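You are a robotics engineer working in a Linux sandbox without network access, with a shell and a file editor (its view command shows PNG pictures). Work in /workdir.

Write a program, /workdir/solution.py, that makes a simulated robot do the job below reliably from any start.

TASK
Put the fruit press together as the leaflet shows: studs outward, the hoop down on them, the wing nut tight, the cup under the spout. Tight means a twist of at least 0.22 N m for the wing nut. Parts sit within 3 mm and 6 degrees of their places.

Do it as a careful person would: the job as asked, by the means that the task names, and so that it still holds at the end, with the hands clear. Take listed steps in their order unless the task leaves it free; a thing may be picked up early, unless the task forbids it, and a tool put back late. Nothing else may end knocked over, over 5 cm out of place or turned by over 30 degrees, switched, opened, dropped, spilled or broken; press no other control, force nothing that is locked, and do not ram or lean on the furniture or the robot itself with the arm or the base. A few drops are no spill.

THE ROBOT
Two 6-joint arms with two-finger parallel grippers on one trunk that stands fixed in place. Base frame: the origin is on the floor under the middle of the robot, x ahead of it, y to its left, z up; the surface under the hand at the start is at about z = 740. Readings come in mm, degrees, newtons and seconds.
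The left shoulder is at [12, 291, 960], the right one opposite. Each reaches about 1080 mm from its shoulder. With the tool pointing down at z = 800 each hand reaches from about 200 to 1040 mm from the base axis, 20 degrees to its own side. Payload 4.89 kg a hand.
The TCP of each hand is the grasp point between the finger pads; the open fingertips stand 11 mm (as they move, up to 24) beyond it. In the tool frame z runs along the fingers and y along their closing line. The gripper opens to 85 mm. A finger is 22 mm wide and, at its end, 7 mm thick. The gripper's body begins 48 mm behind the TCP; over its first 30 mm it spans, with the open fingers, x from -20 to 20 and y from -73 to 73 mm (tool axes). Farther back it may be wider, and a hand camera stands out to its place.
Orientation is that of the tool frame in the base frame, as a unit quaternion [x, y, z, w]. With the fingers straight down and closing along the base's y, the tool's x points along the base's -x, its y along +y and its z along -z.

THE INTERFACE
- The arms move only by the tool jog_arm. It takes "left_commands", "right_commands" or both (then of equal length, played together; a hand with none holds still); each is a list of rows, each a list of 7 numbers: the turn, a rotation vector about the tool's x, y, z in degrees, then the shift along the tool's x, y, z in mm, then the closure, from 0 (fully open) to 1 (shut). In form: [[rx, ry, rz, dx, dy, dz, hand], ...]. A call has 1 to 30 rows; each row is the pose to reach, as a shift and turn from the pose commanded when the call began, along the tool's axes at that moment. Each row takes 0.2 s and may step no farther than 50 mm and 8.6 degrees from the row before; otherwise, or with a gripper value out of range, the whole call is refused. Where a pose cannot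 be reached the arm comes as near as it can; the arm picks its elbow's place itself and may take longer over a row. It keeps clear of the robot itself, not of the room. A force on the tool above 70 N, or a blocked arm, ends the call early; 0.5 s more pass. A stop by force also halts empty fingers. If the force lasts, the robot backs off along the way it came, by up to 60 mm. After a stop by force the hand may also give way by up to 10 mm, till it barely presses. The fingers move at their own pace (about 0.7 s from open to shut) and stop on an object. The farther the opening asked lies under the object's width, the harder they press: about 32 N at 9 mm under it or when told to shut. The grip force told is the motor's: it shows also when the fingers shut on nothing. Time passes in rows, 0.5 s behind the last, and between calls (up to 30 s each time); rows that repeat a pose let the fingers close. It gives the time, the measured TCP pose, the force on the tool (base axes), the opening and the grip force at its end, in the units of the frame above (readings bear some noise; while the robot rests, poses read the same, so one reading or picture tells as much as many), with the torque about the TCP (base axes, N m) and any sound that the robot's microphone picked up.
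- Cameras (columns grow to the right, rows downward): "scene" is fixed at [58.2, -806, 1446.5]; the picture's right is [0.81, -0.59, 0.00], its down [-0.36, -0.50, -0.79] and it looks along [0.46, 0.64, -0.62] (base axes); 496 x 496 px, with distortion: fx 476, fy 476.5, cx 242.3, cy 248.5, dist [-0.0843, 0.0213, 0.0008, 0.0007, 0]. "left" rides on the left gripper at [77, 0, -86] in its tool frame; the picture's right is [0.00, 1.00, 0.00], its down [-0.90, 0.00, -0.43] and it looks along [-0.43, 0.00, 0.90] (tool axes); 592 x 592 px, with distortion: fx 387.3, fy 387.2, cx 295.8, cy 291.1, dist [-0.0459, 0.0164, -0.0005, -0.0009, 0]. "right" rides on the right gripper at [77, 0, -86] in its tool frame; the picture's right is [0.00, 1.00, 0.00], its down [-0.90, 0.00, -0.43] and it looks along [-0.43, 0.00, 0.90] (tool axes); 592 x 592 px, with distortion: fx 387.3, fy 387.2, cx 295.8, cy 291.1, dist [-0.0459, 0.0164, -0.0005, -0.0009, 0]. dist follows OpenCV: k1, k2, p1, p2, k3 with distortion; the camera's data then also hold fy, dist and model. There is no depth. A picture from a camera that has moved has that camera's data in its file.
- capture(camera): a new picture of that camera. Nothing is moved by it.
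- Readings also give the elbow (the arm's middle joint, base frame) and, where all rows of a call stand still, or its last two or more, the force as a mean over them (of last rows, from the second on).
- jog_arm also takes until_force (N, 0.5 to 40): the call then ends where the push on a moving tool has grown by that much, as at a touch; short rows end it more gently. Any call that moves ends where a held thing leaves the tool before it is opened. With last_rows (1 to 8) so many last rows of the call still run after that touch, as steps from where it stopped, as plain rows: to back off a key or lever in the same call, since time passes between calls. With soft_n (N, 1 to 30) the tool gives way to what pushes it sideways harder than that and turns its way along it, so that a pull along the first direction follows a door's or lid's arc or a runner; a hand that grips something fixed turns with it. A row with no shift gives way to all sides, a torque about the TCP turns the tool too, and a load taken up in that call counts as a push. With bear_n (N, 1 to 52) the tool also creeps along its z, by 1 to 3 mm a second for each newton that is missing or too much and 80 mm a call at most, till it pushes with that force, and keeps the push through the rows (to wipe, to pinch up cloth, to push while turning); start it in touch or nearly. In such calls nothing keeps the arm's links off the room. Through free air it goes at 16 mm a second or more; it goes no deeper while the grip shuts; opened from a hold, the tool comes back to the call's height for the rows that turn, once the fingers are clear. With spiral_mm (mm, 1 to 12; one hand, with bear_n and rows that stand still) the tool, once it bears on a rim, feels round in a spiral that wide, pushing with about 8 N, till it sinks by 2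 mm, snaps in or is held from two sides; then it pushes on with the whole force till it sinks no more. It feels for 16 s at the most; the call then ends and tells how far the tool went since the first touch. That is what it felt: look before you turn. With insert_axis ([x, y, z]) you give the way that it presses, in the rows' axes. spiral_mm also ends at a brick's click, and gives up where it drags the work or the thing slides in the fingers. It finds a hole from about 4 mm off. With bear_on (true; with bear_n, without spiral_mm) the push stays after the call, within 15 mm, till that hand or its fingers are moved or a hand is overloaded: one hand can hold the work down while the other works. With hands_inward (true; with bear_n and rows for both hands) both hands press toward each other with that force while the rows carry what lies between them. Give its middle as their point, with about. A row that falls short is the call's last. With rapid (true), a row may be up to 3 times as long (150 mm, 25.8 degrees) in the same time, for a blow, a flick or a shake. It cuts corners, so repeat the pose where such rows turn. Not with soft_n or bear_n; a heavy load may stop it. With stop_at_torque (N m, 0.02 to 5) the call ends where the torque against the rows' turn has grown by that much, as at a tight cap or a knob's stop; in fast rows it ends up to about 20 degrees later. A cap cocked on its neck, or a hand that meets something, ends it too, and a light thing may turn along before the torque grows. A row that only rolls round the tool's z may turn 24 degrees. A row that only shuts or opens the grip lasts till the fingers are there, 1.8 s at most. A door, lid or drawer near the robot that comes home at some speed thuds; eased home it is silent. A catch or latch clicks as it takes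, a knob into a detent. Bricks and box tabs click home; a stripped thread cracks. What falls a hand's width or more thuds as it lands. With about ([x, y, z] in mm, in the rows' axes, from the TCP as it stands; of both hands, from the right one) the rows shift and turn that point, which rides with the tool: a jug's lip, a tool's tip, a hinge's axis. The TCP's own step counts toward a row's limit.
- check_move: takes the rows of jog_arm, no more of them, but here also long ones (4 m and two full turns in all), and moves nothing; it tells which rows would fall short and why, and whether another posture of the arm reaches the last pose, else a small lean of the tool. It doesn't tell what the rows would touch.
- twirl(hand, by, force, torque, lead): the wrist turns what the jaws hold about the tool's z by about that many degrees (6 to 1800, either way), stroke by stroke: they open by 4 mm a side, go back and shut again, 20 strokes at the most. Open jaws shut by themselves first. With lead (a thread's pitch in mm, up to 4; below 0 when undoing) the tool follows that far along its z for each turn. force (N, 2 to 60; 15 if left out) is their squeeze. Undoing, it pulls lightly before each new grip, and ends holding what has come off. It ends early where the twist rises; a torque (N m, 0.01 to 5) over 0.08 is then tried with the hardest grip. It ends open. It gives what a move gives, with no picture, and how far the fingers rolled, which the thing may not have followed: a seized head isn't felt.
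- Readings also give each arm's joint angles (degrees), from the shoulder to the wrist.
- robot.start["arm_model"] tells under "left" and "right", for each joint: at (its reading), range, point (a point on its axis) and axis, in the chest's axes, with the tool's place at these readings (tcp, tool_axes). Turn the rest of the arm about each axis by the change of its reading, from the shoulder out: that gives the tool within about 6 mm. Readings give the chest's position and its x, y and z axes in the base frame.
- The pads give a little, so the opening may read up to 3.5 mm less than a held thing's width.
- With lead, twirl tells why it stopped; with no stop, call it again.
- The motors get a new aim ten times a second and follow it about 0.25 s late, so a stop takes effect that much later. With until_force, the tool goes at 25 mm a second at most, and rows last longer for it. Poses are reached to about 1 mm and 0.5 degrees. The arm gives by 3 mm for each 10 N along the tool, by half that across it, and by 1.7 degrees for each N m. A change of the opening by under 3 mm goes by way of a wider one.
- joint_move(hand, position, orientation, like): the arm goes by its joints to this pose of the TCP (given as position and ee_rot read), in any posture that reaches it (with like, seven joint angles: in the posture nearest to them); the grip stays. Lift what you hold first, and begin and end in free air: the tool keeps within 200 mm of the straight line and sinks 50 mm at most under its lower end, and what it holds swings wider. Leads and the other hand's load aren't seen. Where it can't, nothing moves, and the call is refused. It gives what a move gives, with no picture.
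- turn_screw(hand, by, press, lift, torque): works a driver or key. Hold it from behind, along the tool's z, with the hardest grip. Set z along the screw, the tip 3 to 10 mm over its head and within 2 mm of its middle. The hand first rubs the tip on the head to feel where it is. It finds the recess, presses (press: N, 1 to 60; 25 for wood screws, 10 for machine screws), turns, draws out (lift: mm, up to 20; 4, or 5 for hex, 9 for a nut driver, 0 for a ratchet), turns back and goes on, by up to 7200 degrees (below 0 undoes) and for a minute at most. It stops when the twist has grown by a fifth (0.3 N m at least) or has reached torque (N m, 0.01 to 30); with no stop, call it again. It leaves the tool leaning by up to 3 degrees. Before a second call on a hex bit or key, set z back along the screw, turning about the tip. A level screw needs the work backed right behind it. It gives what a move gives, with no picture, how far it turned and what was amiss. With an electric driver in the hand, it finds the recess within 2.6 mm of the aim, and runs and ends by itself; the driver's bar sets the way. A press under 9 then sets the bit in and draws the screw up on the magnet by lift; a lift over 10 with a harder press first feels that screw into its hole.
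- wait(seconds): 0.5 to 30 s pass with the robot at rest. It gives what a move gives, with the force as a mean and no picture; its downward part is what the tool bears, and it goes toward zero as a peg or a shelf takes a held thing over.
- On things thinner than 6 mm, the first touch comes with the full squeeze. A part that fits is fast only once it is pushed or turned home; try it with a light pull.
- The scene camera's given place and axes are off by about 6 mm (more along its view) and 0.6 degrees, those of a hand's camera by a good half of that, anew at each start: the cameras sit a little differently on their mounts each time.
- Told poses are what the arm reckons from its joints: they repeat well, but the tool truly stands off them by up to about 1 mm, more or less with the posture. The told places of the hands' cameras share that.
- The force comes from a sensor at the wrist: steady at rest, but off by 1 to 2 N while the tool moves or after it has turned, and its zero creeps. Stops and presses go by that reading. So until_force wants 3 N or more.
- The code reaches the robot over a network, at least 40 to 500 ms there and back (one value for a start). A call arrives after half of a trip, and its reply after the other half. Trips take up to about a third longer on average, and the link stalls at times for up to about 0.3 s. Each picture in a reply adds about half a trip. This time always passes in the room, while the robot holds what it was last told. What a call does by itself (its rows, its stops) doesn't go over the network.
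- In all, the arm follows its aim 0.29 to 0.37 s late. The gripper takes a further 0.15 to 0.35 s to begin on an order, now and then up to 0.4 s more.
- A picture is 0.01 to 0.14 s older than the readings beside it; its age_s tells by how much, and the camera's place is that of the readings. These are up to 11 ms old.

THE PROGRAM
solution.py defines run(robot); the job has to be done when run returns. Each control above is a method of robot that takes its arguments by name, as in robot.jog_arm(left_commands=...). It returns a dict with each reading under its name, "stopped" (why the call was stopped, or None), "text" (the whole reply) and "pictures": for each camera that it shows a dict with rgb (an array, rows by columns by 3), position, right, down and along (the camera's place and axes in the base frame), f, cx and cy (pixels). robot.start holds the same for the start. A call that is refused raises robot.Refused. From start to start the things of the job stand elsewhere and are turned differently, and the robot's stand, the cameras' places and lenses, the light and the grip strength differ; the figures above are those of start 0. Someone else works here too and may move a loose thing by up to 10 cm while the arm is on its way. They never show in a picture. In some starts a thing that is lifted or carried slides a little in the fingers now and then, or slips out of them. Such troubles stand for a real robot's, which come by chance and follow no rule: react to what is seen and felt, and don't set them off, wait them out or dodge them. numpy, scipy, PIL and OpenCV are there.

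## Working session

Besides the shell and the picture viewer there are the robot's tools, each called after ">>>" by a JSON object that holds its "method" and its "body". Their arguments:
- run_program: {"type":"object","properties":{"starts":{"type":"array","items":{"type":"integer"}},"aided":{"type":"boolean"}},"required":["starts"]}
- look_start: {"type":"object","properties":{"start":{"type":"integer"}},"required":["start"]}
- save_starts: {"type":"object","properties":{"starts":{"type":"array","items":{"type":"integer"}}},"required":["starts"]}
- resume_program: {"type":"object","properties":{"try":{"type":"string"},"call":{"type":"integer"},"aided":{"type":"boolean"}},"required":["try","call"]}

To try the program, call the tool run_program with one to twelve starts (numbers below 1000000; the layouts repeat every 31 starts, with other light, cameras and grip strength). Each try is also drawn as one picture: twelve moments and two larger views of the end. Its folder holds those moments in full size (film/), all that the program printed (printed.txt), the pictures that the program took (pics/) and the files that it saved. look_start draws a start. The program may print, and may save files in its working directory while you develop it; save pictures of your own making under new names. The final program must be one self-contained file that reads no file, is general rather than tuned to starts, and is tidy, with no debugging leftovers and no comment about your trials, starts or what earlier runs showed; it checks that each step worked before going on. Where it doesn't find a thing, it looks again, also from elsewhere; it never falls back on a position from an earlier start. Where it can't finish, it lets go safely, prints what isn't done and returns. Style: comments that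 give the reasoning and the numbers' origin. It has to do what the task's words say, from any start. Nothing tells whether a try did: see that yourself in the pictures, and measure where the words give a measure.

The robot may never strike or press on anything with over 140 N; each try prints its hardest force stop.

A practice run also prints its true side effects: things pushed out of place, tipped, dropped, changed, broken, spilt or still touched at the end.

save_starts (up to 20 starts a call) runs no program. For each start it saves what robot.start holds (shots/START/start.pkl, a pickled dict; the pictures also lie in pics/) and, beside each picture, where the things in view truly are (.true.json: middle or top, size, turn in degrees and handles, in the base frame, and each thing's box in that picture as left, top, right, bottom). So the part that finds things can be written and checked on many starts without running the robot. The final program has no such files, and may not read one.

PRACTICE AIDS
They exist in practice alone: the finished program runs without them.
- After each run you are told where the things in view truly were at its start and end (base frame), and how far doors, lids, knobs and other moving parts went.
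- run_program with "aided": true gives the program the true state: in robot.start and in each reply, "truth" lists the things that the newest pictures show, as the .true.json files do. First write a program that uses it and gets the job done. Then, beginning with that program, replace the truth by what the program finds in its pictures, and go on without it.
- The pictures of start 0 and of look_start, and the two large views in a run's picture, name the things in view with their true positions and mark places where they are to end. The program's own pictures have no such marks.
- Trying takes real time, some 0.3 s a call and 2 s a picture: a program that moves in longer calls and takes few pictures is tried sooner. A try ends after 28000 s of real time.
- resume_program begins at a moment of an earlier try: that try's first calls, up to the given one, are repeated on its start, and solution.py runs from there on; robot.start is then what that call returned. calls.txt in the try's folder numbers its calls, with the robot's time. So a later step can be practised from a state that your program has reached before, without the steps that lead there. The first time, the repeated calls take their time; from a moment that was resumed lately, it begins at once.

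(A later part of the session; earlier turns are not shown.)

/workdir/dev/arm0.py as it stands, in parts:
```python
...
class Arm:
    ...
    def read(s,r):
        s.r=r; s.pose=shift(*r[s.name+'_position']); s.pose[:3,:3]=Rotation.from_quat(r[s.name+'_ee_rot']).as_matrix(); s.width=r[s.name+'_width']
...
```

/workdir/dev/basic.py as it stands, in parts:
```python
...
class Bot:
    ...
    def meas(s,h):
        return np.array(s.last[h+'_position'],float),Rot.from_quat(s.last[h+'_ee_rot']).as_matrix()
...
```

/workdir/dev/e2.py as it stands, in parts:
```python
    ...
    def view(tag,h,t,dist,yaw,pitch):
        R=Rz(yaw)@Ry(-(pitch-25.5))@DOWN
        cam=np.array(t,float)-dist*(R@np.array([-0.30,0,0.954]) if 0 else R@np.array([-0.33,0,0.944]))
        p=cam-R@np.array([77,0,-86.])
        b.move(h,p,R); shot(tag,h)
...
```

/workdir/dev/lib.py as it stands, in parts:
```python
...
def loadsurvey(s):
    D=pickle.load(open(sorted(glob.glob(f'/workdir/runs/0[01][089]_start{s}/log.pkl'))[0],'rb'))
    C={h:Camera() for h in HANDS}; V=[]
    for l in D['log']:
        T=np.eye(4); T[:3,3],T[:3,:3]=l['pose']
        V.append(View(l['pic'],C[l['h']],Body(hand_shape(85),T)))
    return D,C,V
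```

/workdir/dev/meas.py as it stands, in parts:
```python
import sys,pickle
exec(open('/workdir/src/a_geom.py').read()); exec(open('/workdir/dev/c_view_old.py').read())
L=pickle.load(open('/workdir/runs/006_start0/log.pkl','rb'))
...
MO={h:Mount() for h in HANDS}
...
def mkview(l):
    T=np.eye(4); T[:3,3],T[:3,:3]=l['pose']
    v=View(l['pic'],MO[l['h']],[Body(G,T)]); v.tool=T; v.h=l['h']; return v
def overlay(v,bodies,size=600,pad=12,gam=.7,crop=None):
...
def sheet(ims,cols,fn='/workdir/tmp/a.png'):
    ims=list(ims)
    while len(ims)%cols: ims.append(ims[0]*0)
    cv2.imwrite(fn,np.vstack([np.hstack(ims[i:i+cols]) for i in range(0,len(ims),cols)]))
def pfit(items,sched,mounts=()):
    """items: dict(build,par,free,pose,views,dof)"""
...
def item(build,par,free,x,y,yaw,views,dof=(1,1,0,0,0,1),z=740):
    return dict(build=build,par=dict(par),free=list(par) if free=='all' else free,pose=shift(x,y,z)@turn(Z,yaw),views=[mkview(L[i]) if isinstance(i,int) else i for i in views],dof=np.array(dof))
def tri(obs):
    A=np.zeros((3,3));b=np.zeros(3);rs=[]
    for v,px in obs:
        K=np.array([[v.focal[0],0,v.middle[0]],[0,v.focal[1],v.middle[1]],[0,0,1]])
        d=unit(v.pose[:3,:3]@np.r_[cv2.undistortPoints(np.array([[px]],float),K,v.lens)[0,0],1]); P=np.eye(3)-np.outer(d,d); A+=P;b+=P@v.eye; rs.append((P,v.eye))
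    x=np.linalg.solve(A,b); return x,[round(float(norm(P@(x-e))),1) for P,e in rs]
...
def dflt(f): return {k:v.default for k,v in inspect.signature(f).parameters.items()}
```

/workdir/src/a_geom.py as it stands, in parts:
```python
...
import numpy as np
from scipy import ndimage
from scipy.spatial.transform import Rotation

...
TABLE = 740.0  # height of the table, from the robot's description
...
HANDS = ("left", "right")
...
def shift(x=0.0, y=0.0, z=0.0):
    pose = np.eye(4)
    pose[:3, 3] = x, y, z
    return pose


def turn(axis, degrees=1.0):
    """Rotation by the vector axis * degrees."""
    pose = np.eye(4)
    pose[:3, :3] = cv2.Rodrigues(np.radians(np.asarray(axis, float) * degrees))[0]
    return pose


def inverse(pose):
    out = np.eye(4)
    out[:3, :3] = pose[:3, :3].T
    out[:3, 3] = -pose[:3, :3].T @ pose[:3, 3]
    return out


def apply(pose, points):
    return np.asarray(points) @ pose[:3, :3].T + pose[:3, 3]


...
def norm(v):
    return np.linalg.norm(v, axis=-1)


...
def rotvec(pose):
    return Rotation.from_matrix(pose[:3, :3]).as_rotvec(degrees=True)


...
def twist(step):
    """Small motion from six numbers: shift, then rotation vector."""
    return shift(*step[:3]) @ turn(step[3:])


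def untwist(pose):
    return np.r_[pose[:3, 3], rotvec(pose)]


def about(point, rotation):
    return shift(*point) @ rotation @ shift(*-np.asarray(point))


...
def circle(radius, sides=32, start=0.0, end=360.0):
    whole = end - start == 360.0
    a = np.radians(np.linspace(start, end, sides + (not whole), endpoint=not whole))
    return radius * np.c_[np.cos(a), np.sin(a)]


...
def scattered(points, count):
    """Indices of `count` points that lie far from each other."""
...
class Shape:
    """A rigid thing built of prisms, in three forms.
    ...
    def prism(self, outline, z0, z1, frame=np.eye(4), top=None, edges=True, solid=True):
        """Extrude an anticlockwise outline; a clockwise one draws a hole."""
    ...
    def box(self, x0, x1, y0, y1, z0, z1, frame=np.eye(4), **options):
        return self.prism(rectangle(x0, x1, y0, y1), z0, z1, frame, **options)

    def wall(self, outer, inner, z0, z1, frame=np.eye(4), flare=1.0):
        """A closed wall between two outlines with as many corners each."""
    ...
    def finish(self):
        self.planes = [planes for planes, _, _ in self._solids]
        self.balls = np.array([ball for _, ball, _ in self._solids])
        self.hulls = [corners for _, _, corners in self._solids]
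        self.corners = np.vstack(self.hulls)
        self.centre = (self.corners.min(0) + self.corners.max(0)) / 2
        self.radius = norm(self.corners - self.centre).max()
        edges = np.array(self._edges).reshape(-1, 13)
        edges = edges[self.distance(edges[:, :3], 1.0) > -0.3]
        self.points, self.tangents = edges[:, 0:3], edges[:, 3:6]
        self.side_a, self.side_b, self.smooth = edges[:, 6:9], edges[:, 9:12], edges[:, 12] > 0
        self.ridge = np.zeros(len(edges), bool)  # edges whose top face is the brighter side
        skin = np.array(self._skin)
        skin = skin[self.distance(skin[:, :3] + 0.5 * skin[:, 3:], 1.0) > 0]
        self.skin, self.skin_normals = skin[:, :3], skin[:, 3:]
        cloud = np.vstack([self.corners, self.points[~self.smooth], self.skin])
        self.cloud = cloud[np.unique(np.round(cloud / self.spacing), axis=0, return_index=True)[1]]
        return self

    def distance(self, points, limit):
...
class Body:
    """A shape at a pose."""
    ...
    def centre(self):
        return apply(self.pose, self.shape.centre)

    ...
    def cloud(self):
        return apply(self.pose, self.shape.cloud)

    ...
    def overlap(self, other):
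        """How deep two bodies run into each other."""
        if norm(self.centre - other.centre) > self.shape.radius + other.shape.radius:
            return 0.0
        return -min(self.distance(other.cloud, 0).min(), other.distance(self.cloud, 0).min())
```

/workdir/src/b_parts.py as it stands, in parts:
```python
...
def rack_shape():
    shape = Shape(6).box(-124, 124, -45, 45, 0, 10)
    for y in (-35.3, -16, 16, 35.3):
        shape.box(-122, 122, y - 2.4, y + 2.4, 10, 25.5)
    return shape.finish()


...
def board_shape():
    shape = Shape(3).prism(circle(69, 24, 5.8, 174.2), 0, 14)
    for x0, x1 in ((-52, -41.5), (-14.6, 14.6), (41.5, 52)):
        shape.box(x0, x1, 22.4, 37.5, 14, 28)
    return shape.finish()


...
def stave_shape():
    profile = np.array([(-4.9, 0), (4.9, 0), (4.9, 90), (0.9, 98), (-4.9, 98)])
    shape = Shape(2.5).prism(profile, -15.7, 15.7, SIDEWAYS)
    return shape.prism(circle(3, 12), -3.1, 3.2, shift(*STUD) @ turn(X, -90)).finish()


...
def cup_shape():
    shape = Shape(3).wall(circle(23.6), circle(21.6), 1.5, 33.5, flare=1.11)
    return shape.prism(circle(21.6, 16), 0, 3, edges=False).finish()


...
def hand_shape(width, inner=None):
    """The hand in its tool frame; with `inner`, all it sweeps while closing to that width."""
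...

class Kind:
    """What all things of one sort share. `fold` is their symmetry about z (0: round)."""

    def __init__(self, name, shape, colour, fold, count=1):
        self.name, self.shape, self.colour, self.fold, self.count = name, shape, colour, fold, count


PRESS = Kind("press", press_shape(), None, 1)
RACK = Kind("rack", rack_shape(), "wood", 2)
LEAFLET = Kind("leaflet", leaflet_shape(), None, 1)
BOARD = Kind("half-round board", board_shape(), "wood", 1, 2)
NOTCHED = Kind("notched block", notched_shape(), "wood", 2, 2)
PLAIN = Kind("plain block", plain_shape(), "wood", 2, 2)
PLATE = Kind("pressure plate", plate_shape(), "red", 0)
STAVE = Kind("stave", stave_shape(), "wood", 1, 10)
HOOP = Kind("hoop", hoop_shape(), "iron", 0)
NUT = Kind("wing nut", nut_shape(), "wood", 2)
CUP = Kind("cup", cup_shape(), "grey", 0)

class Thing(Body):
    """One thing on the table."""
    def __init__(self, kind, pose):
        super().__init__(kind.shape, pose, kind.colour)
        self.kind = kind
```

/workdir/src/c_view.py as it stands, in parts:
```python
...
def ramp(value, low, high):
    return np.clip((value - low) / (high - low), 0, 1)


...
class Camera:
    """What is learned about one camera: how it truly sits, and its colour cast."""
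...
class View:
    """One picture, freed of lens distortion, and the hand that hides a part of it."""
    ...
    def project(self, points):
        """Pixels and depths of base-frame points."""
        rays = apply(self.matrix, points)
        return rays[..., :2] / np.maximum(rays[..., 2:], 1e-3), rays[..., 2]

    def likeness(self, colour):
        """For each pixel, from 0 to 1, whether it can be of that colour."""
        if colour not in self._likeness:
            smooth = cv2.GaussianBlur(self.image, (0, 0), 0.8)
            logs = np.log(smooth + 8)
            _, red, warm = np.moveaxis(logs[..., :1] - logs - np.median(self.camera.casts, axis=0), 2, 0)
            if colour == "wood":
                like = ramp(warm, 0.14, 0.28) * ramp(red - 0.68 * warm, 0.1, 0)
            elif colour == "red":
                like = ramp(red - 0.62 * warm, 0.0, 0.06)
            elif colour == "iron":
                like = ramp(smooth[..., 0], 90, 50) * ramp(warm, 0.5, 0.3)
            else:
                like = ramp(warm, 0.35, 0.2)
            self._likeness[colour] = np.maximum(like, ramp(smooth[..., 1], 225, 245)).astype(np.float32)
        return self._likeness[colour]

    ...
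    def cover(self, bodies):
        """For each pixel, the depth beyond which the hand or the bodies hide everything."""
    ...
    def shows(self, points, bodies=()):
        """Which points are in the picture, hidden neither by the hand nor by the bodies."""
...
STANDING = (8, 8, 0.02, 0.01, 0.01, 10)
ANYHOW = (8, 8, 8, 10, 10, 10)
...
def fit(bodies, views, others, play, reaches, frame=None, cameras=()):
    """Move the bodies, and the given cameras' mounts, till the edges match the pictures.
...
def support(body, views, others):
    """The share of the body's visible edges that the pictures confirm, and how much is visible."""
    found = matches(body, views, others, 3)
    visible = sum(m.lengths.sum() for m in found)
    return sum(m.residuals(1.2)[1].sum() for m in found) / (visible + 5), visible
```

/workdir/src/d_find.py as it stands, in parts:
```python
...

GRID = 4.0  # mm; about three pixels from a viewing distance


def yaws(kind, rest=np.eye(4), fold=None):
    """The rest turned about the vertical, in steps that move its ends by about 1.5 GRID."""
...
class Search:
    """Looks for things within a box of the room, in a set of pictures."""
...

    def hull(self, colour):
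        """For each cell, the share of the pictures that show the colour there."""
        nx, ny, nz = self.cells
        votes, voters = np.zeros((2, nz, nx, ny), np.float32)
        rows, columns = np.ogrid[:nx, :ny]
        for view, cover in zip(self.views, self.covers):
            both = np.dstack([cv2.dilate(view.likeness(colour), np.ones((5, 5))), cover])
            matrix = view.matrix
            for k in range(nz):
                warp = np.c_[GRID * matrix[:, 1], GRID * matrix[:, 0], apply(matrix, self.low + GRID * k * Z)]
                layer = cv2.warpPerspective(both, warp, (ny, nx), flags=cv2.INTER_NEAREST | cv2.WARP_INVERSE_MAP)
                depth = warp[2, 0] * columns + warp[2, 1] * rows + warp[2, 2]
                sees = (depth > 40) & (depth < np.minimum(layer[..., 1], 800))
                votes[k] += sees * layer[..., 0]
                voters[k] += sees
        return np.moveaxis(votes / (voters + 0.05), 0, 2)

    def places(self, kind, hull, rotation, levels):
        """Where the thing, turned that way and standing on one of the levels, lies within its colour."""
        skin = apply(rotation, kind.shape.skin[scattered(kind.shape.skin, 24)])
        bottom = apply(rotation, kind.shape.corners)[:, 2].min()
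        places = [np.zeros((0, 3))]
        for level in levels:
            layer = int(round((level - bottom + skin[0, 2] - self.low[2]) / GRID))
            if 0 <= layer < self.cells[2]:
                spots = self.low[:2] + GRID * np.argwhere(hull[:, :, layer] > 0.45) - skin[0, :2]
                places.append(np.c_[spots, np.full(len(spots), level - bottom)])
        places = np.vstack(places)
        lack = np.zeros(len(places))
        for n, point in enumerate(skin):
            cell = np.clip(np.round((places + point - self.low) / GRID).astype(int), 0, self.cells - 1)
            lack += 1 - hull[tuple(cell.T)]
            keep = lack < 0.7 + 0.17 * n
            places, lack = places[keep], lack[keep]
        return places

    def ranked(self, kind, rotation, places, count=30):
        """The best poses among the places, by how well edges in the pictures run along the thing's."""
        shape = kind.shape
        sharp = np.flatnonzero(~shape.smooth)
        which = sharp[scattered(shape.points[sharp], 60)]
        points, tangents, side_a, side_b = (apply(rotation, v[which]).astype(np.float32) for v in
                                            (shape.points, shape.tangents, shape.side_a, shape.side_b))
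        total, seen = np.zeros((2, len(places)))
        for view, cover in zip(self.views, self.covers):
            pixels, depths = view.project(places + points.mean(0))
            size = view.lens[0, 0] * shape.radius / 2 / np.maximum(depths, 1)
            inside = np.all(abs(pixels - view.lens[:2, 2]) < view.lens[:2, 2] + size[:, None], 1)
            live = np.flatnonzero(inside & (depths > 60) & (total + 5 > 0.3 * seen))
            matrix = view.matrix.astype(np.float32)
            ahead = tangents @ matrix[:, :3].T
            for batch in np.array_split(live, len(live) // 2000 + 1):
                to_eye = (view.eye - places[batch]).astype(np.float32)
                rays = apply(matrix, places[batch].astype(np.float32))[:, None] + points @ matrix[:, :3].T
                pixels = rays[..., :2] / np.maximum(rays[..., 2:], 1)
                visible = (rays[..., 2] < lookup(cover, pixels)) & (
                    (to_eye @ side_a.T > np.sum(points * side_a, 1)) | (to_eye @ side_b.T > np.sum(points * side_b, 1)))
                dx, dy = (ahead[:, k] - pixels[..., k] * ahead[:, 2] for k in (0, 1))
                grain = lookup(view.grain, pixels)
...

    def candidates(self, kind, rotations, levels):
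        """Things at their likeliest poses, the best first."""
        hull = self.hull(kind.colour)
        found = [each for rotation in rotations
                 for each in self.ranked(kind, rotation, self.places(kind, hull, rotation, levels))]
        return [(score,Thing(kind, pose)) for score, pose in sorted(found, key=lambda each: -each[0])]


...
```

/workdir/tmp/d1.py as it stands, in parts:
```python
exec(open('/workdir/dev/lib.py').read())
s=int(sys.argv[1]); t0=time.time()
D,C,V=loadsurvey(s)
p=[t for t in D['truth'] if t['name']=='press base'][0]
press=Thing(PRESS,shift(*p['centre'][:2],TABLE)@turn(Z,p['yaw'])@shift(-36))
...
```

View /workdir/tmp/a.png

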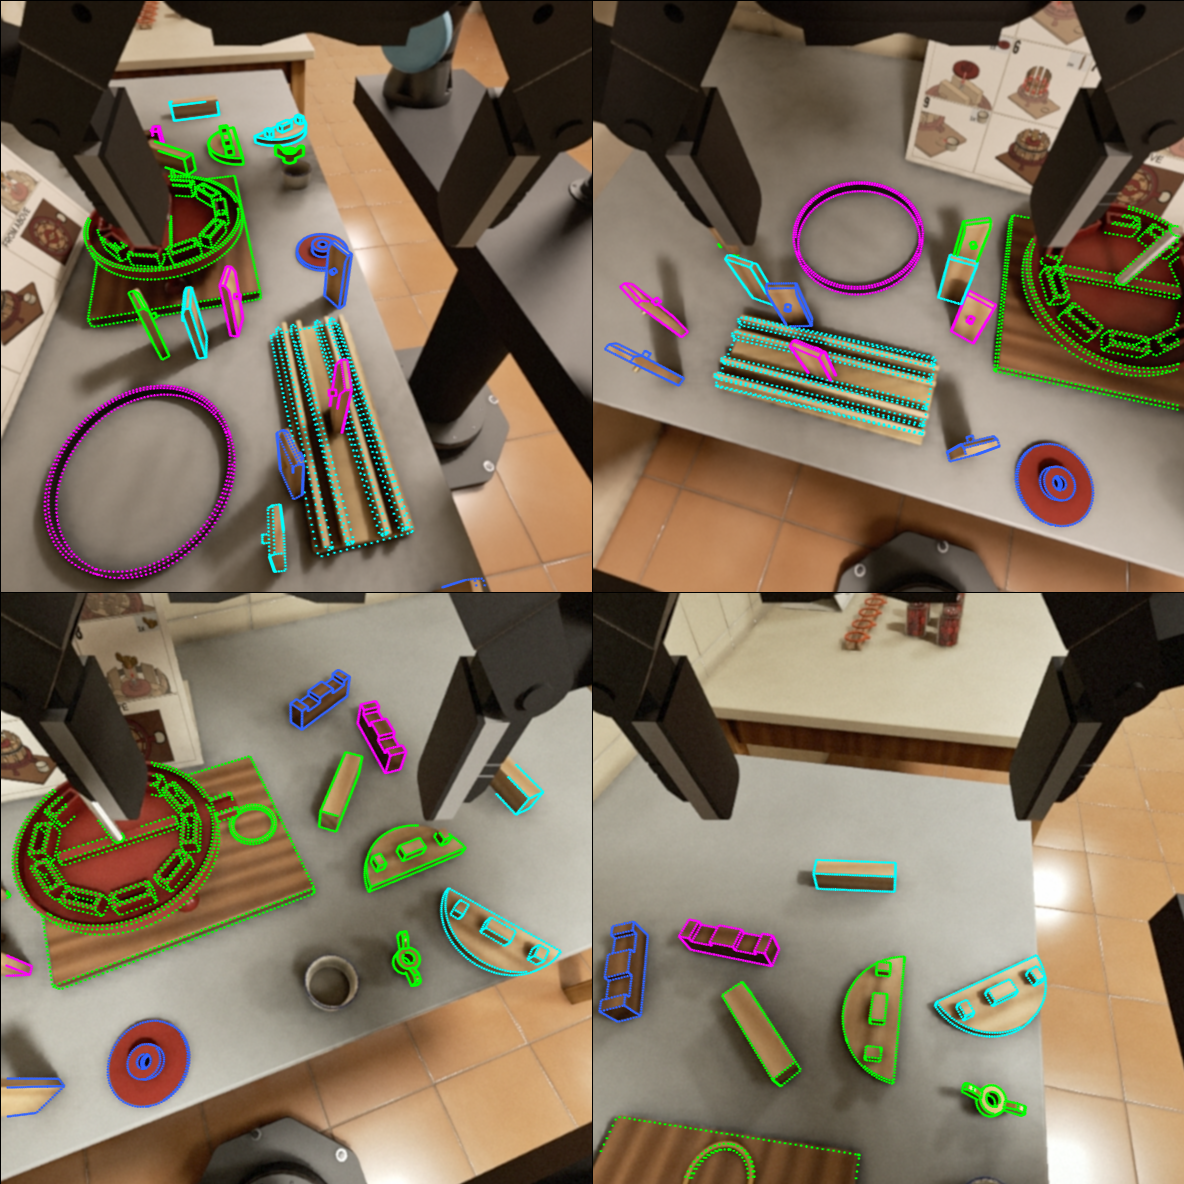

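```bash
cd /workdir && cat > tmp/p6.py <<'E'
exec(open('/workdir/dev/meas.py').read())
MO['right'].pose=twist(np.array([-4.7,-2.1,1.3,-0.02,.05,0]))
def rack2(l=124,w=45,t=10,h=25.5,a=13.5,b=18.5,c=33,d=37.5,rl=122):
    s=Shape(6).box(-l,l,-w,w,0,t)
    for y0,y1 in((a,b),(c,d),(-b,-a),(-d,-c)): s.box(-rl,rl,y0,y1,t,h)
    return s.finish()
def cup2(ro=26.5,ri=24,h=34,rb=23,z0=1.5): return Shape(4).wall(circle(rb,32),circle(ri*rb/ro,32),z0,h,flare=ro/rb).finish()
v=[mkview(L[47]),mkview(L[48]),mkview(L[50])]
c,e=tri([(v[0],(591-286,591-327)),(v[1],(591-286,591-317)),(v[2],(591-286,591-318))]); print(c,e)
its=[item(rack2,dflt(rack2),[],413,266,90,range(22,26)),item(cup2,dflt(cup2),[],c[0],c[1],0,range(47,51),dof=(1,1,0,0,0,0)),
 item(board,dict(R=69,c=7,t=14,h=28,h2=28,a=14.6,b=41.5,e=52,y0=22.4,y1=37.5,y2=22.4,y3=37.5),[],460.8,-369,-85.9,range(32,37)),
 item(notched,dflt(notched),[],684.2,-416.9,88,range(37,42)),item(plain,dflt(plain),[],609,-321.9,49.7,range(42,47)),item(plate,dict(R=40,t=6,r=16,h=18,ri=6.7),[],362.2,-8.1,0,range(8,12),dof=(1,1,0,0,0,0))]
for it in its:
  try:
    pfit([it],[10,6,4]); it['free']=list(it['par']); pfit([it],[4,3,3,2,2,2])
  except Exception as e: print(e)
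sheet([overlay(its[0]['views'][0],[its[0]['body']],size=500),overlay(its[1]['views'][1],[its[1]['body']],size=500)],2)
E
python3 tmp/p6.py 2>&1 | cut -c1-330
```

```text
[ 370.04671327 -208.96428284  769.76173086] [0.6, 0.1, 0.5]
rack2 [412.83 264.75 740.    -0.     0.    89.96] {'l': 124.0, 'w': 45.0, 't': 10.0, 'h': 25.5, 'a': 13.5, 'b': 18.5, 'c': 33.0, 'd': 37.5, 'rl': 122.0} [(0.77, 0.45), (0.62, 0.77), (0.54, 0.6), (0.67, 0.59)]
rack2 [412.89 264.95 740.    -0.     0.    89.96] {'l': 124.47, 'w': 45.53, 't': 9.11, 'h': 25.58, 'a': 13.64, 'b': 18.49, 'c': 33.18, 'd': 37.52, 'rl': 124.78} [(0.8, 0.28), (0.62, 0.46), (0.57, 0.3), (0.7, 0.33)]
cup2 [ 369.62 -208.27  740.     -0.     -0.     -0.  ] {'ro': 26.5, 'ri': 24.0, 'h': 34.0, 'rb': 23.0, 'z0': 1.5} [(0.49, 0.78), (0.5, 0.66), (0.52, 0.77), (0.49, 0.68)]
cup2 [ 369.4  -208.45  740.     -0.     -0.     -0.  ] {'ro': 26.81, 'ri': 24.41, 'h': 33.64, 'rb': 22.77, 'z0': 2.34} [(0.56, 0.43), (0.57, 0.34), (0.58, 0.41), (0.55, 0.32)]
board [ 460.69 -368.28  740.     -0.      0.    -85.88] {'R': 69.0, 'c': 7.0, 't': 14.0, 'h': 28.0, 'h2': 28.0, 'a': 14.6, 'b': 41.5, 'e': 52.0, 'y0': 22.4, 'y1': 37.5, 'y2': 22.4, 'y3': 37.5} [(0.68, 0.5), (0.6, 0.63), (0.76, 0.54), (0.53, 0.77), (0.69, 0.64)]
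board [ 460.96 -368.24  740.      0.      0.    -85.91] {'R': 68.59, 'c': 6.89, 't': 13.67, 'h': 27.36, 'h2': 27.48, 'a': 14.54, 'b': 41.25, 'e': 51.8, 'y0': 22.03, 'y1': 37.26, 'y2': 22.43, 'y3': 37.23} [(0.73, 0.29), (0.61, 0.45), (0.83, 0.26), (0.64, 0.39), (0.8, 0.31)]
notched [ 684.34 -416.1   740.     -0.     -0.     87.95] {'w': 24.0, 'l': 108.0, 'h': 34.0, 'a': 14.5, 'b': 41.0, 'd': 26.0} [(0.81, 0.45), (0.76, 0.56), (0.79, 0.54), (0.72, 0.58), (0.73, 0.56)]
notched [ 684.25 -416.04  740.     -0.     -0.     87.96] {'w': 23.66, 'l': 107.52, 'h': 33.93, 'a': 14.9, 'b': 41.13, 'd': 25.94} [(0.85, 0.27), (0.81, 0.36), (0.79, 0.41), (0.78, 0.4), (0.82, 0.32)]
plain [ 609.16 -321.02  740.      0.      0.     49.27] {'w': 24.0, 'l': 108.0, 'h': 34.0} [(0.77, 0.4), (0.57, 0.56)]
plain [ 609.73 -320.42  740.      0.      0.     49.16] {'w': 25.09, 'l': 108.18, 'h': 33.57} [(0.79, 0.24), (0.57, 0.37)]
plate [362.16  -7.45 740.    -0.     0.    -0.  ] {'R': 40.0, 't': 6.0, 'r': 16.0, 'h': 18.0, 'ri': 6.7} [(0.78, 0.44), (0.89, 0.4), (0.87, 0.34), (0.82, 0.38)]
plate [362.19  -7.44 740.    -0.    -0.    -0.  ] {'R': 39.87, 't': 5.75, 'r': 16.06, 'h': 17.86, 'ri': 6.67} [(0.8, 0.31), (0.9, 0.26), (0.9, 0.17), (0.83, 0.19)]
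```

View /workdir/tmp/a.png

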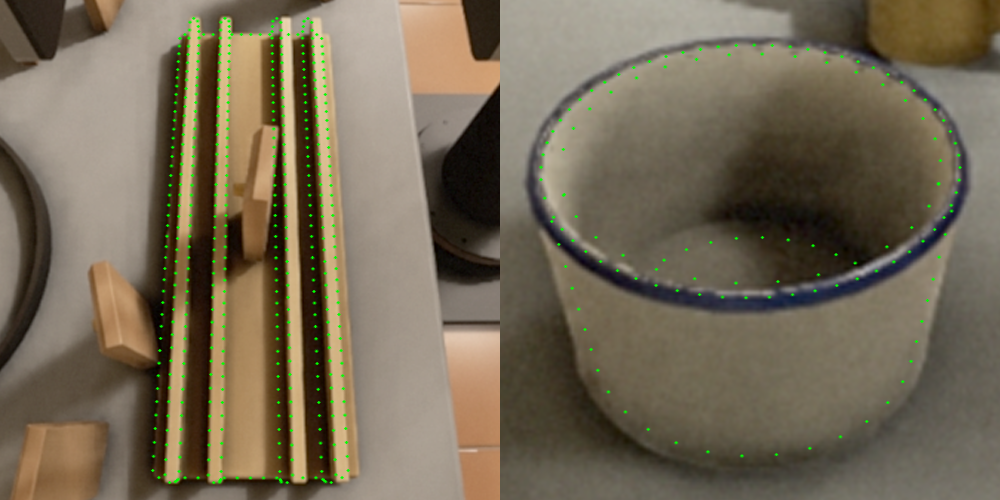

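```bash
cd /workdir && python3 - <<'E'
s=open('src/b_parts.py').read()
s=s.replace("shape.box(-122, 122, y","shape.box(-124.5, 124.5, y").replace("box(-124, 124, -45, 45, 0, 10)","box(-124.5, 124.5, -45.5, 45.5, 0, 9.6)").replace("y + 2.4, 10, 25.5)","y + 2.4, 9.6, 25.6)")
s=s.replace('''wall(circle(23.6), circle(21.6), 1.5, 33.5, flare=1.11)
    return shape.prism(circle(21.6, 16), 0, 3, edges=False).finish()''','''wall(circle(24.2), circle(22.4), 3, 33.4, flare=1.16)
    return shape.prism(circle(22.4, 16), 0, 3, edges=False).finish()''')
s=s.replace('cup_shape(), "grey", 0','cup_shape(), None, 0')
s=s.replace("circle(69, 24, 5.8, 174.2), 0, 14)","circle(68.8, 24, 5.8, 174.2), 0, 13.8)").replace("((-52, -41.5), (-14.6, 14.6), (41.5, 52))","((-51.8, -41.2), (-14.7, 14.7), (41.2, 51.8))").replace("22.4, 37.5, 14, 28)","22.3, 37.4, 13.8, 27.7)")
open('src/b_parts.py','w').write(s)
s=open('src/c_view.py').read()
a=s.index('            if colour == "wood":'); b=s.index('        return self._likeness[colour]')
s=s[:a]+'''            glare = ramp(smooth[..., 1], 225, 245)
            if colour == "wood":  # brass too
                like = np.maximum(ramp(warm, 0.14, 0.28) * ramp(red - 0.68 * warm, 0.1, 0), glare)
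            elif colour == "red":  # however much gloss has bleached it
                like = np.maximum(ramp(red - 0.62 * warm, 0.0, 0.06), glare)
            elif colour == "deep red":
                like = ramp(red - 0.62 * warm, 0.08, 0.16)
            else:
                like = ramp(smooth[..., 0], 90, 50) * ramp(warm, 0.5, 0.3)
            self._likeness[colour] = like.astype(np.float32)
'''+s[b:]
open('src/c_view.py','w').write(s)
s=open('src/d_find.py').read()
a=s.index('    def candidates(')
s=s[:a]+'''    def find(self, kind, count, rotations, levels, play=STANDING):
        """Up to `count` well confirmed things that run into nothing."""
        hull = self.hull(kind.colour)
        ranked = [each for rotation in rotations
                  for each in self.ranked(kind, rotation, self.places(kind, hull, rotation, levels))]
        tried, spots = [], []
        for _, pose in sorted(ranked, key=lambda each: -each[0])[:1500]:
            thing = Thing(kind, pose)
            if sum(norm(thing.centre - spot) < 20 for spot in spots) < 3 and self.free(thing, 5):
                spots.append(thing.centre)
                settle(thing, self.views, self.known, play, (7, 5, 3))
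                tried.append(thing)
                if len(tried) >= 4 * count + 5:
                    break
        found = []
        for thing in sorted(tried, key=lambda each: -each.support):
            if len(found) < count and thing.support > SEEN and self.free(thing, 3):
                found.append(thing)
                self.known.append(thing)
        self.rejected = max([t.support for t in tried if t not in found and self.free(t, 3)] + [0])
        self.covers = [np.minimum(cover, view.cover(found)) for view, cover in zip(self.views, self.covers)]
        return found

    def free(self, thing, slack):
        return thing.bottom > TABLE - slack and all(thing.overlap(other) < slack for other in self.known)

    def standing(self, kind, count):
        return self.find(kind, count, yaws(kind), (TABLE, TABLE + 10) if kind is STAVE else (TABLE,))

    def fallen(self, kind, count):
        """Things in any other attitude: lying flat, and failing that, propped on something."""
        found = []
        levels = np.arange(TABLE, self.low[2] + GRID * self.cells[2], GRID)
        for tilts, spins in kind.tumbles:
            if len(found) < count:
                rests = [turn(X, tilt) @ turn(Z, spin) for tilt in tilts for spin in spins]
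                rotations = [rotation for rest in rests for rotation in yaws(kind, rest, 1)]
                found += self.find(kind, count - len(found), rotations, levels, ANYHOW)
        return found


def best_views(body, views, count=5):
    """The pictures that show most of the body, and from closest."""
    points = body.cloud[::len(body.shape.cloud) // 20]
    worth = [view.shows(points).mean() / norm(view.eye - body.centre) for view in views]
    return [views[i] for i in np.argsort(worth)[::-1][:count] if worth[i] > 0.3 * max(worth)]


def settle(thing, views, others, play, reaches, frame=None):
    """Fit the thing and its look-alike poses, and keep the one that is best confirmed."""
    views = best_views(thing, views)
    fit([thing], views, others, play, reaches, frame)
    results = [(support(thing, views, others)[0], thing.pose)]
    for flip in thing.kind.flips if results[0][0] > 0.25 else ():
        thing.pose = results[0][1] @ flip
        fit([thing], views, others, play, (4, 3), frame)
        results.append((support(thing, views, others)[0], thing.pose))
    # What reaches into the table cannot be so.
    results = [(share - 0.05 * max(0, TABLE - 1.5 - Body(thing.shape, pose).bottom), pose) for share, pose in results]
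    results.sort(key=lambda each: -each[0])
    thing.support, thing.pose = results[0]
    thing.lead = thing.support - results[1][0] if len(results) > 1 else 1.0
'''
s=s.replace('''GRID = 4.0  # mm; about three pixels from a viewing distance
''','''GRID = 4.0  # mm; about three pixels from a viewing distance
SEEN = 0.4  # share of confirmed edges; a true pose has 0.5 to 0.8, chance under 0.3
''')
s=s.replace('''        nx, ny, nz = self.cells
''','''        if colour is None:
            return np.ones(self.cells, np.float32)
        nx, ny, nz = self.cells
''')
s=s.replace("kind.shape.skin[scattered(kind.shape.skin, 24)]","kind.skin")
s=s.replace('''        sharp = np.flatnonzero(~shape.smooth)
        which = sharp[scattered(shape.points[sharp], 60)]
''','').replace("v[which]).astype","v[kind.edges]).astype")
s=s.replace('''            matrix = view.matrix.astype(np.float32)
''','''            if len(live) == 0:
                continue
            matrix = view.matrix.astype(np.float32)
''')
open('src/d_find.py','w').write(s)
s=open('src/b_parts.py').read()
a=s.index('class Kind:'); b=s.index('PRESS = ')
s=s[:a]+'''class Kind:
    """What all things of one sort share.

    `fold` is their symmetry about z (0: round), `flips` lead to poses that
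    look nearly the same, and `tumbles` are the attitudes of a fallen one, as
    sets of tilts of its z and spins about it, the likelier set first.
    """

    def __init__(self, name, shape, colour, fold, count=1, flips=(), tumbles=()):
        self.name, self.shape, self.colour, self.fold, self.count = name, shape, colour, fold, count
        self.flips, self.tumbles = flips, tumbles
        # A few samples are enough for searching.
        sharp = np.flatnonzero(~shape.smooth)
        self.edges = sharp[scattered(shape.points[sharp], 60)]
        self.skin = shape.skin[scattered(shape.skin, 24)]


'''+s[b:]
s=s.replace('''stave_shape(), "wood", 1, 10)''','''stave_shape(), "wood", 1, 10,
             flips=[about(49 * Z, turn(axis, 180)) for axis in (X, Y, Z)],
             tumbles=[((90, 82, 74), (0, 90)), ((86, 76, 66, 54, 42, 30, 20, 10), (0, 30, 60, 90, -60, -30))])''')
s=s.replace('''        self.kind = kind
''','''        self.kind = kind
        self.support = 0.0  # how well the pictures confirm the pose
        self.lead = 0.0  # and by how much better than its look-alikes
''')
open('src/b_parts.py','w').write(s)
E
cat > tmp/d2.py <<'E'
exec(open('/workdir/dev/lib.py').read())
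cv2.setNumThreads(1)
for s in sys.argv[1:]:
    t0=time.time()
    D,C,V=loadsurvey(s)
    p=[t for t in D['truth'] if t['name']=='press base'][0]
    press=Thing(PRESS,shift(*p['centre'][:2],TABLE)@turn(Z,p['yaw'])@shift(-36))
    fit([press],V[:3]+V[10:13],[],STANDING,(12,8,5,3),cameras=list(C.values()))
    S=press.pose[:3,3]; out=[s]
    se=Search(V,[press],S+[60,-100,-4],S+[300,300,300])
    lf=se.find(LEAFLET,1,[turn(Z,a) for a in np.arange(-24,24.1,1.5)],[TABLE])
    out+=['leaf',[( (t.pose[:2,3]-S[:2]).round(),round(rotvec(t.pose)[2]),round(float(t.support),2)) for t in lf],'%.2f'%se.rejected]
    se=Search(V,se.known,S+[-330,-720,-4],S+[300,680,116])
    for kind in (RACK,HOOP,PLATE,BOARD,PLAIN,NOTCHED,STAVE,NUT,CUP):
        f=se.standing(kind,kind.count)
        out+=['%s%s %.2f/%.2f'%(kind.name[:3],'' if len(f)==kind.count else '!%d'%len(f),min([t.support for t in f]+[9]),se.rejected)]
    n=10-sum(t.kind is STAVE for t in se.known); t1=time.time()
    if n:
        f=se.fallen(STAVE,n); out+=['\n   FALLEN',n,[(t.centre.round(),t.pose[2,:3].round(2),round(float(t.support),2),round(float(t.lead),2)) for t in f],'%.2f'%se.rejected]
    out+=['lead %.2f'%min(t.lead for t in se.known if t.pose[2,2]>.9),'t %.0f %.0f'%(t1-t0,time.time()-t1)]
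    e=[(min(norm(k.centre-t['centre']) for k in se.known if k.kind.name[-4:]==t['name'][-4:]),t) for t in D['truth'] if t['name']!='press base']
    out+=['err %.1f'%np.median([a for a,t in e])]+[(round(float(a),1),t['name'],t['centre'],t['tilt']) for a,t in e if a>2.5]
    print(*out,flush=True)
    pickle.dump(dict(things=[(t.kind.name,t.pose) for t in se.known],mounts={h:c.mount for h,c in C.items()}),open(f'tmp/world{s}.pkl','wb'))
E
export OMP_NUM_THREADS=1 OPENBLAS_NUM_THREADS=1; (python3 tmp/d2.py 0 1 2 3 6 7 8 10 > tmp/o1.txt 2>&1 &  python3 tmp/d2.py 12 13 16 19 24 26 27 28 > tmp/o2.txt 2>&1; wait); cat tmp/o1.txt tmp/o2.txt | sed 's/array//g'
```

```text
0 leaf [(([169., 134.]), -6, 0.61)] 0.53 rac 0.53/0.00 hoo 0.71/0.00 pre 0.72/0.00 hal 0.72/0.72 pla 0.80/0.80 not 0.75/0.75 sta 0.66/0.65 win 0.65/0.65 cup 0.67/0.54 lead 0.00 t 21 0 err 1.4 (58.9, 'basket stave', [471.0, 326.0, 789.0], 0) (57.9, 'basket stave', [505.0, 118.0, 789.0], 0) (194.4, 'basket stave', [369.0, 95.0, 789.0], 0) (136.4, 'basket stave', [412.0, 271.0, 799.0], 0) (65.5, 'basket stave', [418.0, 476.0, 789.0], 0) (146.8, 'half round board', [356.0, -401.0, 754.0], 0) (119.7, 'notched block', [790.0, -361.0, 757.0], 0)
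1 leaf [(([245., 121.]), -2, 0.4)] 0.40 rac!0 9.00/0.39 hoo 0.44/0.00 pre 0.48/0.00 hal 0.51/0.51 pla 0.55/0.55 not 0.58/0.57 sta 0.42/0.39 win 0.50/0.31 cup 0.64/0.48 lead 0.00 t 25 0 err 6.2 (10.4, 'basket stave', [530.0, 322.0, 789.0], 0) (2.6, 'basket stave', [716.0, 400.0, 789.0], 0) (2.8, 'basket stave', [541.0, 111.0, 789.0], 0) (56.7, 'basket stave', [610.0, 310.0, 800.0], 0) (60.7, 'basket stave', [557.0, 451.0, 789.0], 0) (89.0, 'basket stave', [541.0, 237.0, 789.0], 0) (57.7, 'basket stave', [601.0, 104.0, 789.0], 0) (22.9, 'basket stave', [635.0, 165.0, 799.0], 0) (6.2, 'iron hoop', [851.0, 338.0, 748.0], 0) (114.4, 'notched block', [835.0, -275.0, 757.0], 0)
2 leaf [(([165., 116.]), 3, 0.45)] 0.45 rac 0.56/0.00 hoo 0.60/0.39 pre 0.62/0.16 hal 0.68/0.68 pla 0.87/0.86 not 0.74/0.74 sta 0.59/0.59 win 0.56/0.49 cup 0.74/0.50 lead 0.00 t 18 0 err 59.3 (234.3, 'basket stave', [437.0, 459.0, 789.0], 0) (94.4, 'basket stave', [498.0, 331.0, 789.0], 0) (59.3, 'basket stave', [320.0, 223.0, 789.0], 0) (197.8, 'basket stave', [564.0, 430.0, 789.0], 0) (202.9, 'basket stave', [509.0, 441.0, 789.0], 0) (187.0, 'basket stave', [464.0, 418.0, 789.0], 0) (135.1, 'half round board', [388.0, -380.0, 754.0], 0) (140.9, 'notched block', [689.0, -261.0, 757.0], 0)
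3 leaf [(([218., 130.]), -3, 0.52)] 0.50 rac 0.57/0.00 hoo 0.68/0.40 pre 0.66/0.66 hal 0.70/0.70 pla 0.78/0.78 not 0.73/0.73 sta 0.64/0.64 win 0.56/0.56 cup 0.72/0.47 lead 0.00 t 21 0 err 1.8 (198.5, 'basket stave', [560.0, 97.0, 789.0], 0) (65.6, 'basket stave', [711.0, 140.0, 789.0], 0) (67.9, 'basket stave', [587.0, 451.0, 789.0], 0) (177.6, 'basket stave', [537.0, 209.0, 789.0], 0) (88.3, 'basket stave', [704.0, 377.0, 789.0], 0) (149.6, 'half round board', [569.0, -384.0, 754.0], 0) (97.8, 'notched block', [825.0, -289.0, 757.0], 0)
6 leaf [] 0.34 rac 0.53/0.00 hoo 0.55/0.00 pre 0.64/0.00 hal 0.61/0.61 pla 0.71/0.70 not 0.66/0.66 sta 0.59/0.59 win 0.57/0.56 cup 0.59/0.41 lead 0.00 t 26 0 err 1.5 (97.4, 'basket stave', [805.0, 375.0, 789.0], 0) (56.3, 'basket stave', [665.0, 242.0, 789.0], 0) (121.0, 'basket stave', [756.0, 95.0, 799.0], 0) (86.6, 'basket stave', [795.0, 434.0, 789.0], 0) (102.1, 'notched block', [917.0, -506.0, 757.0], 0) (162.3, 'plain block', [801.0, -296.0, 757.0], 0)
7 leaf [(([208., 137.]), 6, 0.44)] 0.43 rac 0.63/0.00 hoo 0.64/0.00 pre 0.60/0.00 hal 0.64/0.64 pla 0.64/0.64 not 0.65/0.65 sta 0.56/0.56 win 0.56/0.55 cup 0.64/0.58 lead 0.00 t 21 0 err 1.2 (65.7, 'basket stave', [542.0, 504.0, 789.0], 0) (114.2, 'basket stave', [736.0, 442.0, 752.0], 103) (60.0, 'basket stave', [633.0, 650.0, 789.0], 0) (137.6, 'half round board', [708.0, -170.0, 754.0], 0) (222.2, 'notched block', [869.0, -380.0, 757.0], 0)
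8 leaf [] 0.36 rac 0.61/0.00 hoo 0.68/0.41 pre 0.68/0.00 hal 0.69/0.69 pla 0.78/0.77 not 0.69/0.68 sta 0.61/0.61 win!0 9.00/0.00 cup 0.68/0.44 lead 0.00 t 21 0 err 52.7 (2.9, 'basket stave', [629.0, 727.0, 789.0], 0) (64.3, 'basket stave', [586.0, 422.0, 789.0], 0) (77.7, 'basket stave', [771.0, 377.0, 747.0], 84) (133.3, 'basket stave', [596.0, 562.0, 789.0], 0) (52.7, 'basket stave', [698.0, 700.0, 789.0], 0) (2.6, 'basket stave', [619.0, 369.0, 789.0], 0) (131.0, 'basket stave', [864.0, 401.0, 748.0], 90) (239.9, 'half round board', [645.0, -250.0, 754.0], 0) (232.0, 'notched block', [601.0, -61.0, 757.0], 0) (92.2, 'plain block', [953.0, -268.0, 757.0], 0)
10 leaf [] 0.29 rac 0.57/0.00 hoo 0.67/0.37 pre 0.56/0.00 hal 0.63/0.63 pla 0.78/0.78 not 0.70/0.70 sta 0.60/0.58 win 0.48/0.46 cup 0.65/0.61 lead 0.00 t 20 0 err 3.4 (3.0, 'basket stave', [514.0, 562.0, 789.0], 0) (69.5, 'basket stave', [521.0, 327.0, 756.0], 75) (79.2, 'basket stave', [520.0, 230.0, 789.0], 0) (217.9, 'basket stave', [397.0, 73.0, 789.0], 0) (2.8, 'basket stave', [353.0, 425.0, 789.0], 0) (119.4, 'basket stave', [629.0, 542.0, 789.0], 0) (3.4, 'basket stave', [474.0, 293.0, 789.0], 0) (4.0, 'iron hoop', [609.0, 368.0, 748.0], 0) (130.3, 'half round board', [363.0, -218.0, 754.0], 0) (125.2, 'notched block', [564.0, -206.0, 757.0], 0) (2.8, 'plain block', [583.0, -422.0, 757.0], 0)
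Traceback (most recent call last):
  File "/workdir/tmp/d2.py", line 21, in <module>
    e=[(min(norm(k.centre-t['centre']) for k in se.known if k.kind.name[-4:]==t['name'][-4:]),t) for t in D['truth'] if t['name']!='press base']
        ~~~^^^^^^^^^^^^^^^^^^^^^^^^^^^^^^^^^^^^^^^^^^^^^^^^^^^^^^^^^^^^^^^^^^^^^^^^^^^^^^^^^^
ValueError: min() iterable argument is empty
```

```bash
cd /workdir && python3 - <<'E'
s=open('src/a_geom.py').read()
s=s.replace('''        self.cloud = cloud[np.unique(np.round(cloud / self.spacing), axis=0, return_index=True)[1]]
''','''        cloud = cloud[np.unique(np.round(cloud / self.spacing), axis=0, return_index=True)[1]]
        self.cloud = np.vstack([cloud, [hull.mean(0) for hull in self.hulls]])
''')
s=s.replace("from scipy import ndimage\n","from scipy.optimize import least_squares\n")
open('src/a_geom.py','w').write(s)
s=open('src/d_find.py').read()
s+='''

def red_disc(views):
    """Where the pictures show most of a red disc as big as the tray, and how much of it."""
    nx, ny = 330, 450
    low = np.array([0, -GRID * ny / 2, TABLE + TRAY_FLOOR + 6])
    red = Search(views, [], low, low + GRID * np.array([nx, ny, 0])).hull("deep red", 3000)[..., 0]
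    disc = cv2.getStructuringElement(cv2.MORPH_ELLIPSE, (int(220 / GRID),) * 2).astype(np.float32)
    share = cv2.filter2D(red, -1, disc / disc.sum(), borderType=cv2.BORDER_CONSTANT)
    best = np.argwhere(share >= share.max() - 0.02).mean(0)
    return low + GRID * np.r_[best, 0], share.max()


def press_in(view, near):
    """The press as one picture shows it, or None."""
    search = Search([view], [], near, near)
    steps = np.arange(-32, 33, GRID)
    places = np.array([(near[0] + x, near[1] + y, TABLE) for x in steps for y in steps])
    ranked = [each for rotation in yaws(PRESS) for each in search.ranked(PRESS, rotation, places, 2)]
    tried = [Thing(PRESS, pose) for _, pose in sorted(ranked, key=lambda each: -each[0])[:5]]
    for press in tried:
        settle(press, [view], [], (8, 8, 5, 0.4, 0.4, 10), (7, 5, 3))
    return max((press for press in tried if press.support > SEEN), key=lambda press: press.support, default=None)


def calibrate(sightings):
    """One pose of the press, and the cameras' mounts, that explain how each picture shows it.

    A mount's error turns with the hand and the press does not, so pictures
    from several sides tell them apart.
    """
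    cameras = list({view.camera: None for view, _ in sightings})
    points = PRESS.shape.points[PRESS.edges]
    seen = [view.project(apply(press.pose, points))[0] for view, press in sightings]
    press = Thing(PRESS, sightings[0][1].pose)

    def misfit(steps):
        press.pose = sightings[0][1].pose @ twist(steps[:6])
        for k, camera in enumerate(cameras):
            camera.mount = twist(steps[6 * k + 6:][:6])
        errors = [view.project(apply(press.pose, points))[0] - pixels for (view, _), pixels in zip(sightings, seen)]
        return np.r_[np.ravel(errors) / 3, steps / (STANDING + MOUNT_PLAY * len(cameras))]

    misfit(least_squares(misfit, np.zeros(6 + 6 * len(cameras)), loss="soft_l1").x)
    fit([press], [view for view, _ in sightings], [], STANDING, (5, 3, 3), cameras=cameras)
    return press
'''
s=s.replace("def hull(self, colour):","def hull(self, colour, farthest=800):").replace("layer[..., 1], 800)","layer[..., 1], farthest)")
open('src/d_find.py','w').write(s)
s=open('tmp/d2.py').read()
a=s.index("    press=Thing"); b=s.index("    S=press.pose")
s=s[:a]+'''    T=shift(*p['centre'][:2],TABLE)@turn(Z,p['yaw'])@shift(-36)
    st=D['start']; V0=[View(st['pictures']['scene'],Camera())]
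    for h in HANDS:
        P=shift(*st[h+'_position']); P[:3,:3]=Rotation.from_quat(st[h+'_ee_rot']).as_matrix(); V0.append(View(st['pictures'][h],C[h],Body(hand_shape(85),P)))
    g,sh=red_disc(V0)
    si=[(v,press_in(v,red_disc([v])[0])) for v in V[:3]+V[10:13]]
    su=[round(float(b.support),2) if b else None for a,b in si]
    press=calibrate([x for x in si if x[1]])
    print('  press',(g-T[:3,3])[:2].round(),'%.2f'%sh,su,untwist(inverse(T)@press.pose)[[0,1,5]].round(1),'%.2f'%support(press,V[:3]+V[10:13],[])[0],[untwist(c.mount).round(1) for c in C.values()],round(time.time()-t0))
'''+s[b:]
s=s.replace("min(norm(k.centre-t['centre']) for k in se.known if k.kind.name[-4:]==t['name'][-4:])","min([999]+[norm(k.centre-t['centre']) for k in se.known if k.kind.name[-4:]==t['name'][-4:]])").replace("t['name'],t['centre'],t['tilt']) for a,t in e if a>2.5","t['name'][-5:],t['tilt']) for a,t in e if a>2.5")
open('tmp/d2.py','w').write(s)
E
cat > dev/par.sh <<'E'
#!/bin/bash
# par.sh script args... : split the args over two processes
export OMP_NUM_THREADS=1 OPENBLAS_NUM_THREADS=1
s=$1; shift; a=("$@"); n=$(( (${#a[@]}+1)/2 ))
python3 $s "${a[@]:0:$n}" > /workdir/tmp/o1.txt 2>&1 &
python3 $s "${a[@]:$n}" > /workdir/tmp/o2.txt 2>&1; wait
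cat /workdir/tmp/o1.txt /workdir/tmp/o2.txt | sed 's/array//g; s/np.float64//g'
E
chmod +x dev/par.sh; dev/par.sh tmp/d2.py 0 1 2 3 6 7 8 10 12 13 16 19 24 26 27 28
```

```text
Still running in the background as job /tmp/bash_jobs.1000/9eef36da0c6a (pid 2466).
```

```bash
cd /workdir && cat tmp/o1.txt tmp/o2.txt | sed 's/array//g; s/np.float64//g'; top -bn1 | head -10 | tail -4
```

```text
  press [-4. -8.] 0.95 [0.76, 0.79, 0.68, 0.76, 0.78, 0.73] [ 0.2 -0.5 -0.4] 0.72 [([ 2. ,  1.8,  1.8, -0.2,  0. ,  0. ]), ([-5. , -3.2,  2.3, -0.1,  0.1, -0. ])] 3
0 leaf [(([169., 134.]), -6, 0.6)] 0.57 rac 0.52/0.00 hoo 0.71/0.00 pre 0.71/0.00 hal 0.66/0.00 pla 0.79/0.69 not 0.72/0.38 sta 0.45/0.31 win 0.60/0.60 cup 0.65/0.63 lead 0.00 t 24 0 err 1.0 (10.0, 'stave', 0)
  press [10. -3.] 0.95 [0.74, 0.74, 0.71, 0.71, 0.59, 0.63] [-0.6 -0.1  0.1] 0.65 [([ 1. ,  5.4,  2. ,  1. , -0.2,  0.2]), ([  4.2,   2.9, -10.2,   0. ,  -0.5,  -0.3])] 4
1 leaf [(([248., 125.]), -1, 0.48)] 0.48 rac!0 9.00/0.39 hoo 0.52/0.44 pre 0.41/0.00 hal 0.40/0.29 pla 0.56/0.49 not 0.50/0.34 sta 0.40/0.39 win!0 9.00/0.36 cup 0.63/0.42 lead 0.00 t 28 0 err 7.5 (10.2, 'stave', 0) (10.1, 'stave', 0) (10.1, 'stave', 0) (7.5, 'stave', 0) (10.3, 'stave', 0) (61.4, 'stave', 0) (10.0, 'stave', 0) (10.2, 'stave', 0) (4.7, 'stave', 0) (4.6, ' hoop', 0) (2.8, 'block', 0) (3.1, 'board', 0)
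  press [ 5. -2.] 0.95 [0.49, 0.57, 0.5, 0.75, 0.81, 0.73] [-0.3 -1.   0.7] 0.62 [([-0.3, -0.2,  0.2, -0. ,  0.5, -0.1]), ([-2.5,  1. ,  5. ,  0. ,  0.4, -0.1])] 4
2 leaf [] 0.40 rac 0.51/0.00 hoo!0 9.00/0.39 pre!0 9.00/0.37 hal!1 0.44/0.39 pla 0.51/0.50 not!1 0.49/0.38 sta!9 0.41/0.39 win!0 9.00/0.00 cup 0.54/0.39 
   FALLEN 1 [(([445., 255., 765.]), ([-1.  ,  0.04, -0.01]), 0.64, 0.03)] 0.00 lead 0.00 t 20 154 err 4.5 (6.3, 'stave', 0) (5.7, 'stave', 0) (49.6, 'stave', 0) (6.8, 'stave', 0) (4.0, 'stave', 0) (48.7, 'stave', 0) (999.0, ' hoop', 0) (131.6, 'board', 0) (4.5, 'block', 0) (3.9, 'board', 0)
  press [  1. -14.] 0.61 [0.64, 0.58, 0.6, 0.78, 0.76, 0.77] [ 0.2  0.3 -0.1] 0.68 [([ 0.8, -4.4, -3.7, -0.2,  0.5, -0.8]), ([-2.2, -6.1,  4.4, -0.3,  0.1, -0.4])] 4
3 leaf [(([216., 131.]), -3, 0.46)] 0.46 rac 0.48/0.00 hoo 0.63/0.00 pre 0.46/0.00 hal 0.52/0.00 pla 0.58/0.54 not 0.51/0.19 sta 0.46/0.37 win 0.47/0.47 cup 0.61/0.45 lead 0.00 t 25 0 err 1.6 (9.4, 'stave', 0)
  press [3. 4.] 0.94 [0.78, 0.79, 0.74, 0.79, 0.79, 0.79] [ 0.8 -0.3  0.5] 0.70 [([ 2.3,  1.5,  0.5,  0.1, -0.2, -0.4]), ([ 1.2,  2. , -4.4, -0. ,  0.4, -0.7])] 3
12 leaf [(([146., 121.]), 0, 0.4)] 0.37 rac 0.55/0.00 hoo 0.51/0.50 pre 0.49/0.00 hal 0.45/0.00 pla 0.69/0.57 not 0.56/0.27 sta 0.46/0.33 win 0.44/0.00 cup 0.61/0.48 lead 0.00 t 21 0 err 4.3 (10.7, 'stave', 0) (7.7, 'stave', 0) (7.5, 'stave', 0) (4.6, 'stave', 0) (5.6, 'stave', 0) (5.6, 'stave', 0) (95.5, 'stave', 84) (10.1, 'stave', 0) (4.0, 'board', 0) (3.3, 'board', 0)
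  PID USER      PR  NI    VIRT    RES    SHR S  %CPU  %MEM     TIME+ COMMAND
 2472 agent     20   0  896732 554148  58352 R  99.1  13.6  11:28.54 python3.13
 2473 agent     20   0  870100 527764  58376 R  99.1  12.9  11:26.88 python3.13
    1 root      10 -10   65184  13104  10148 S   0.0   0.3   0:15.61 process_a+
```

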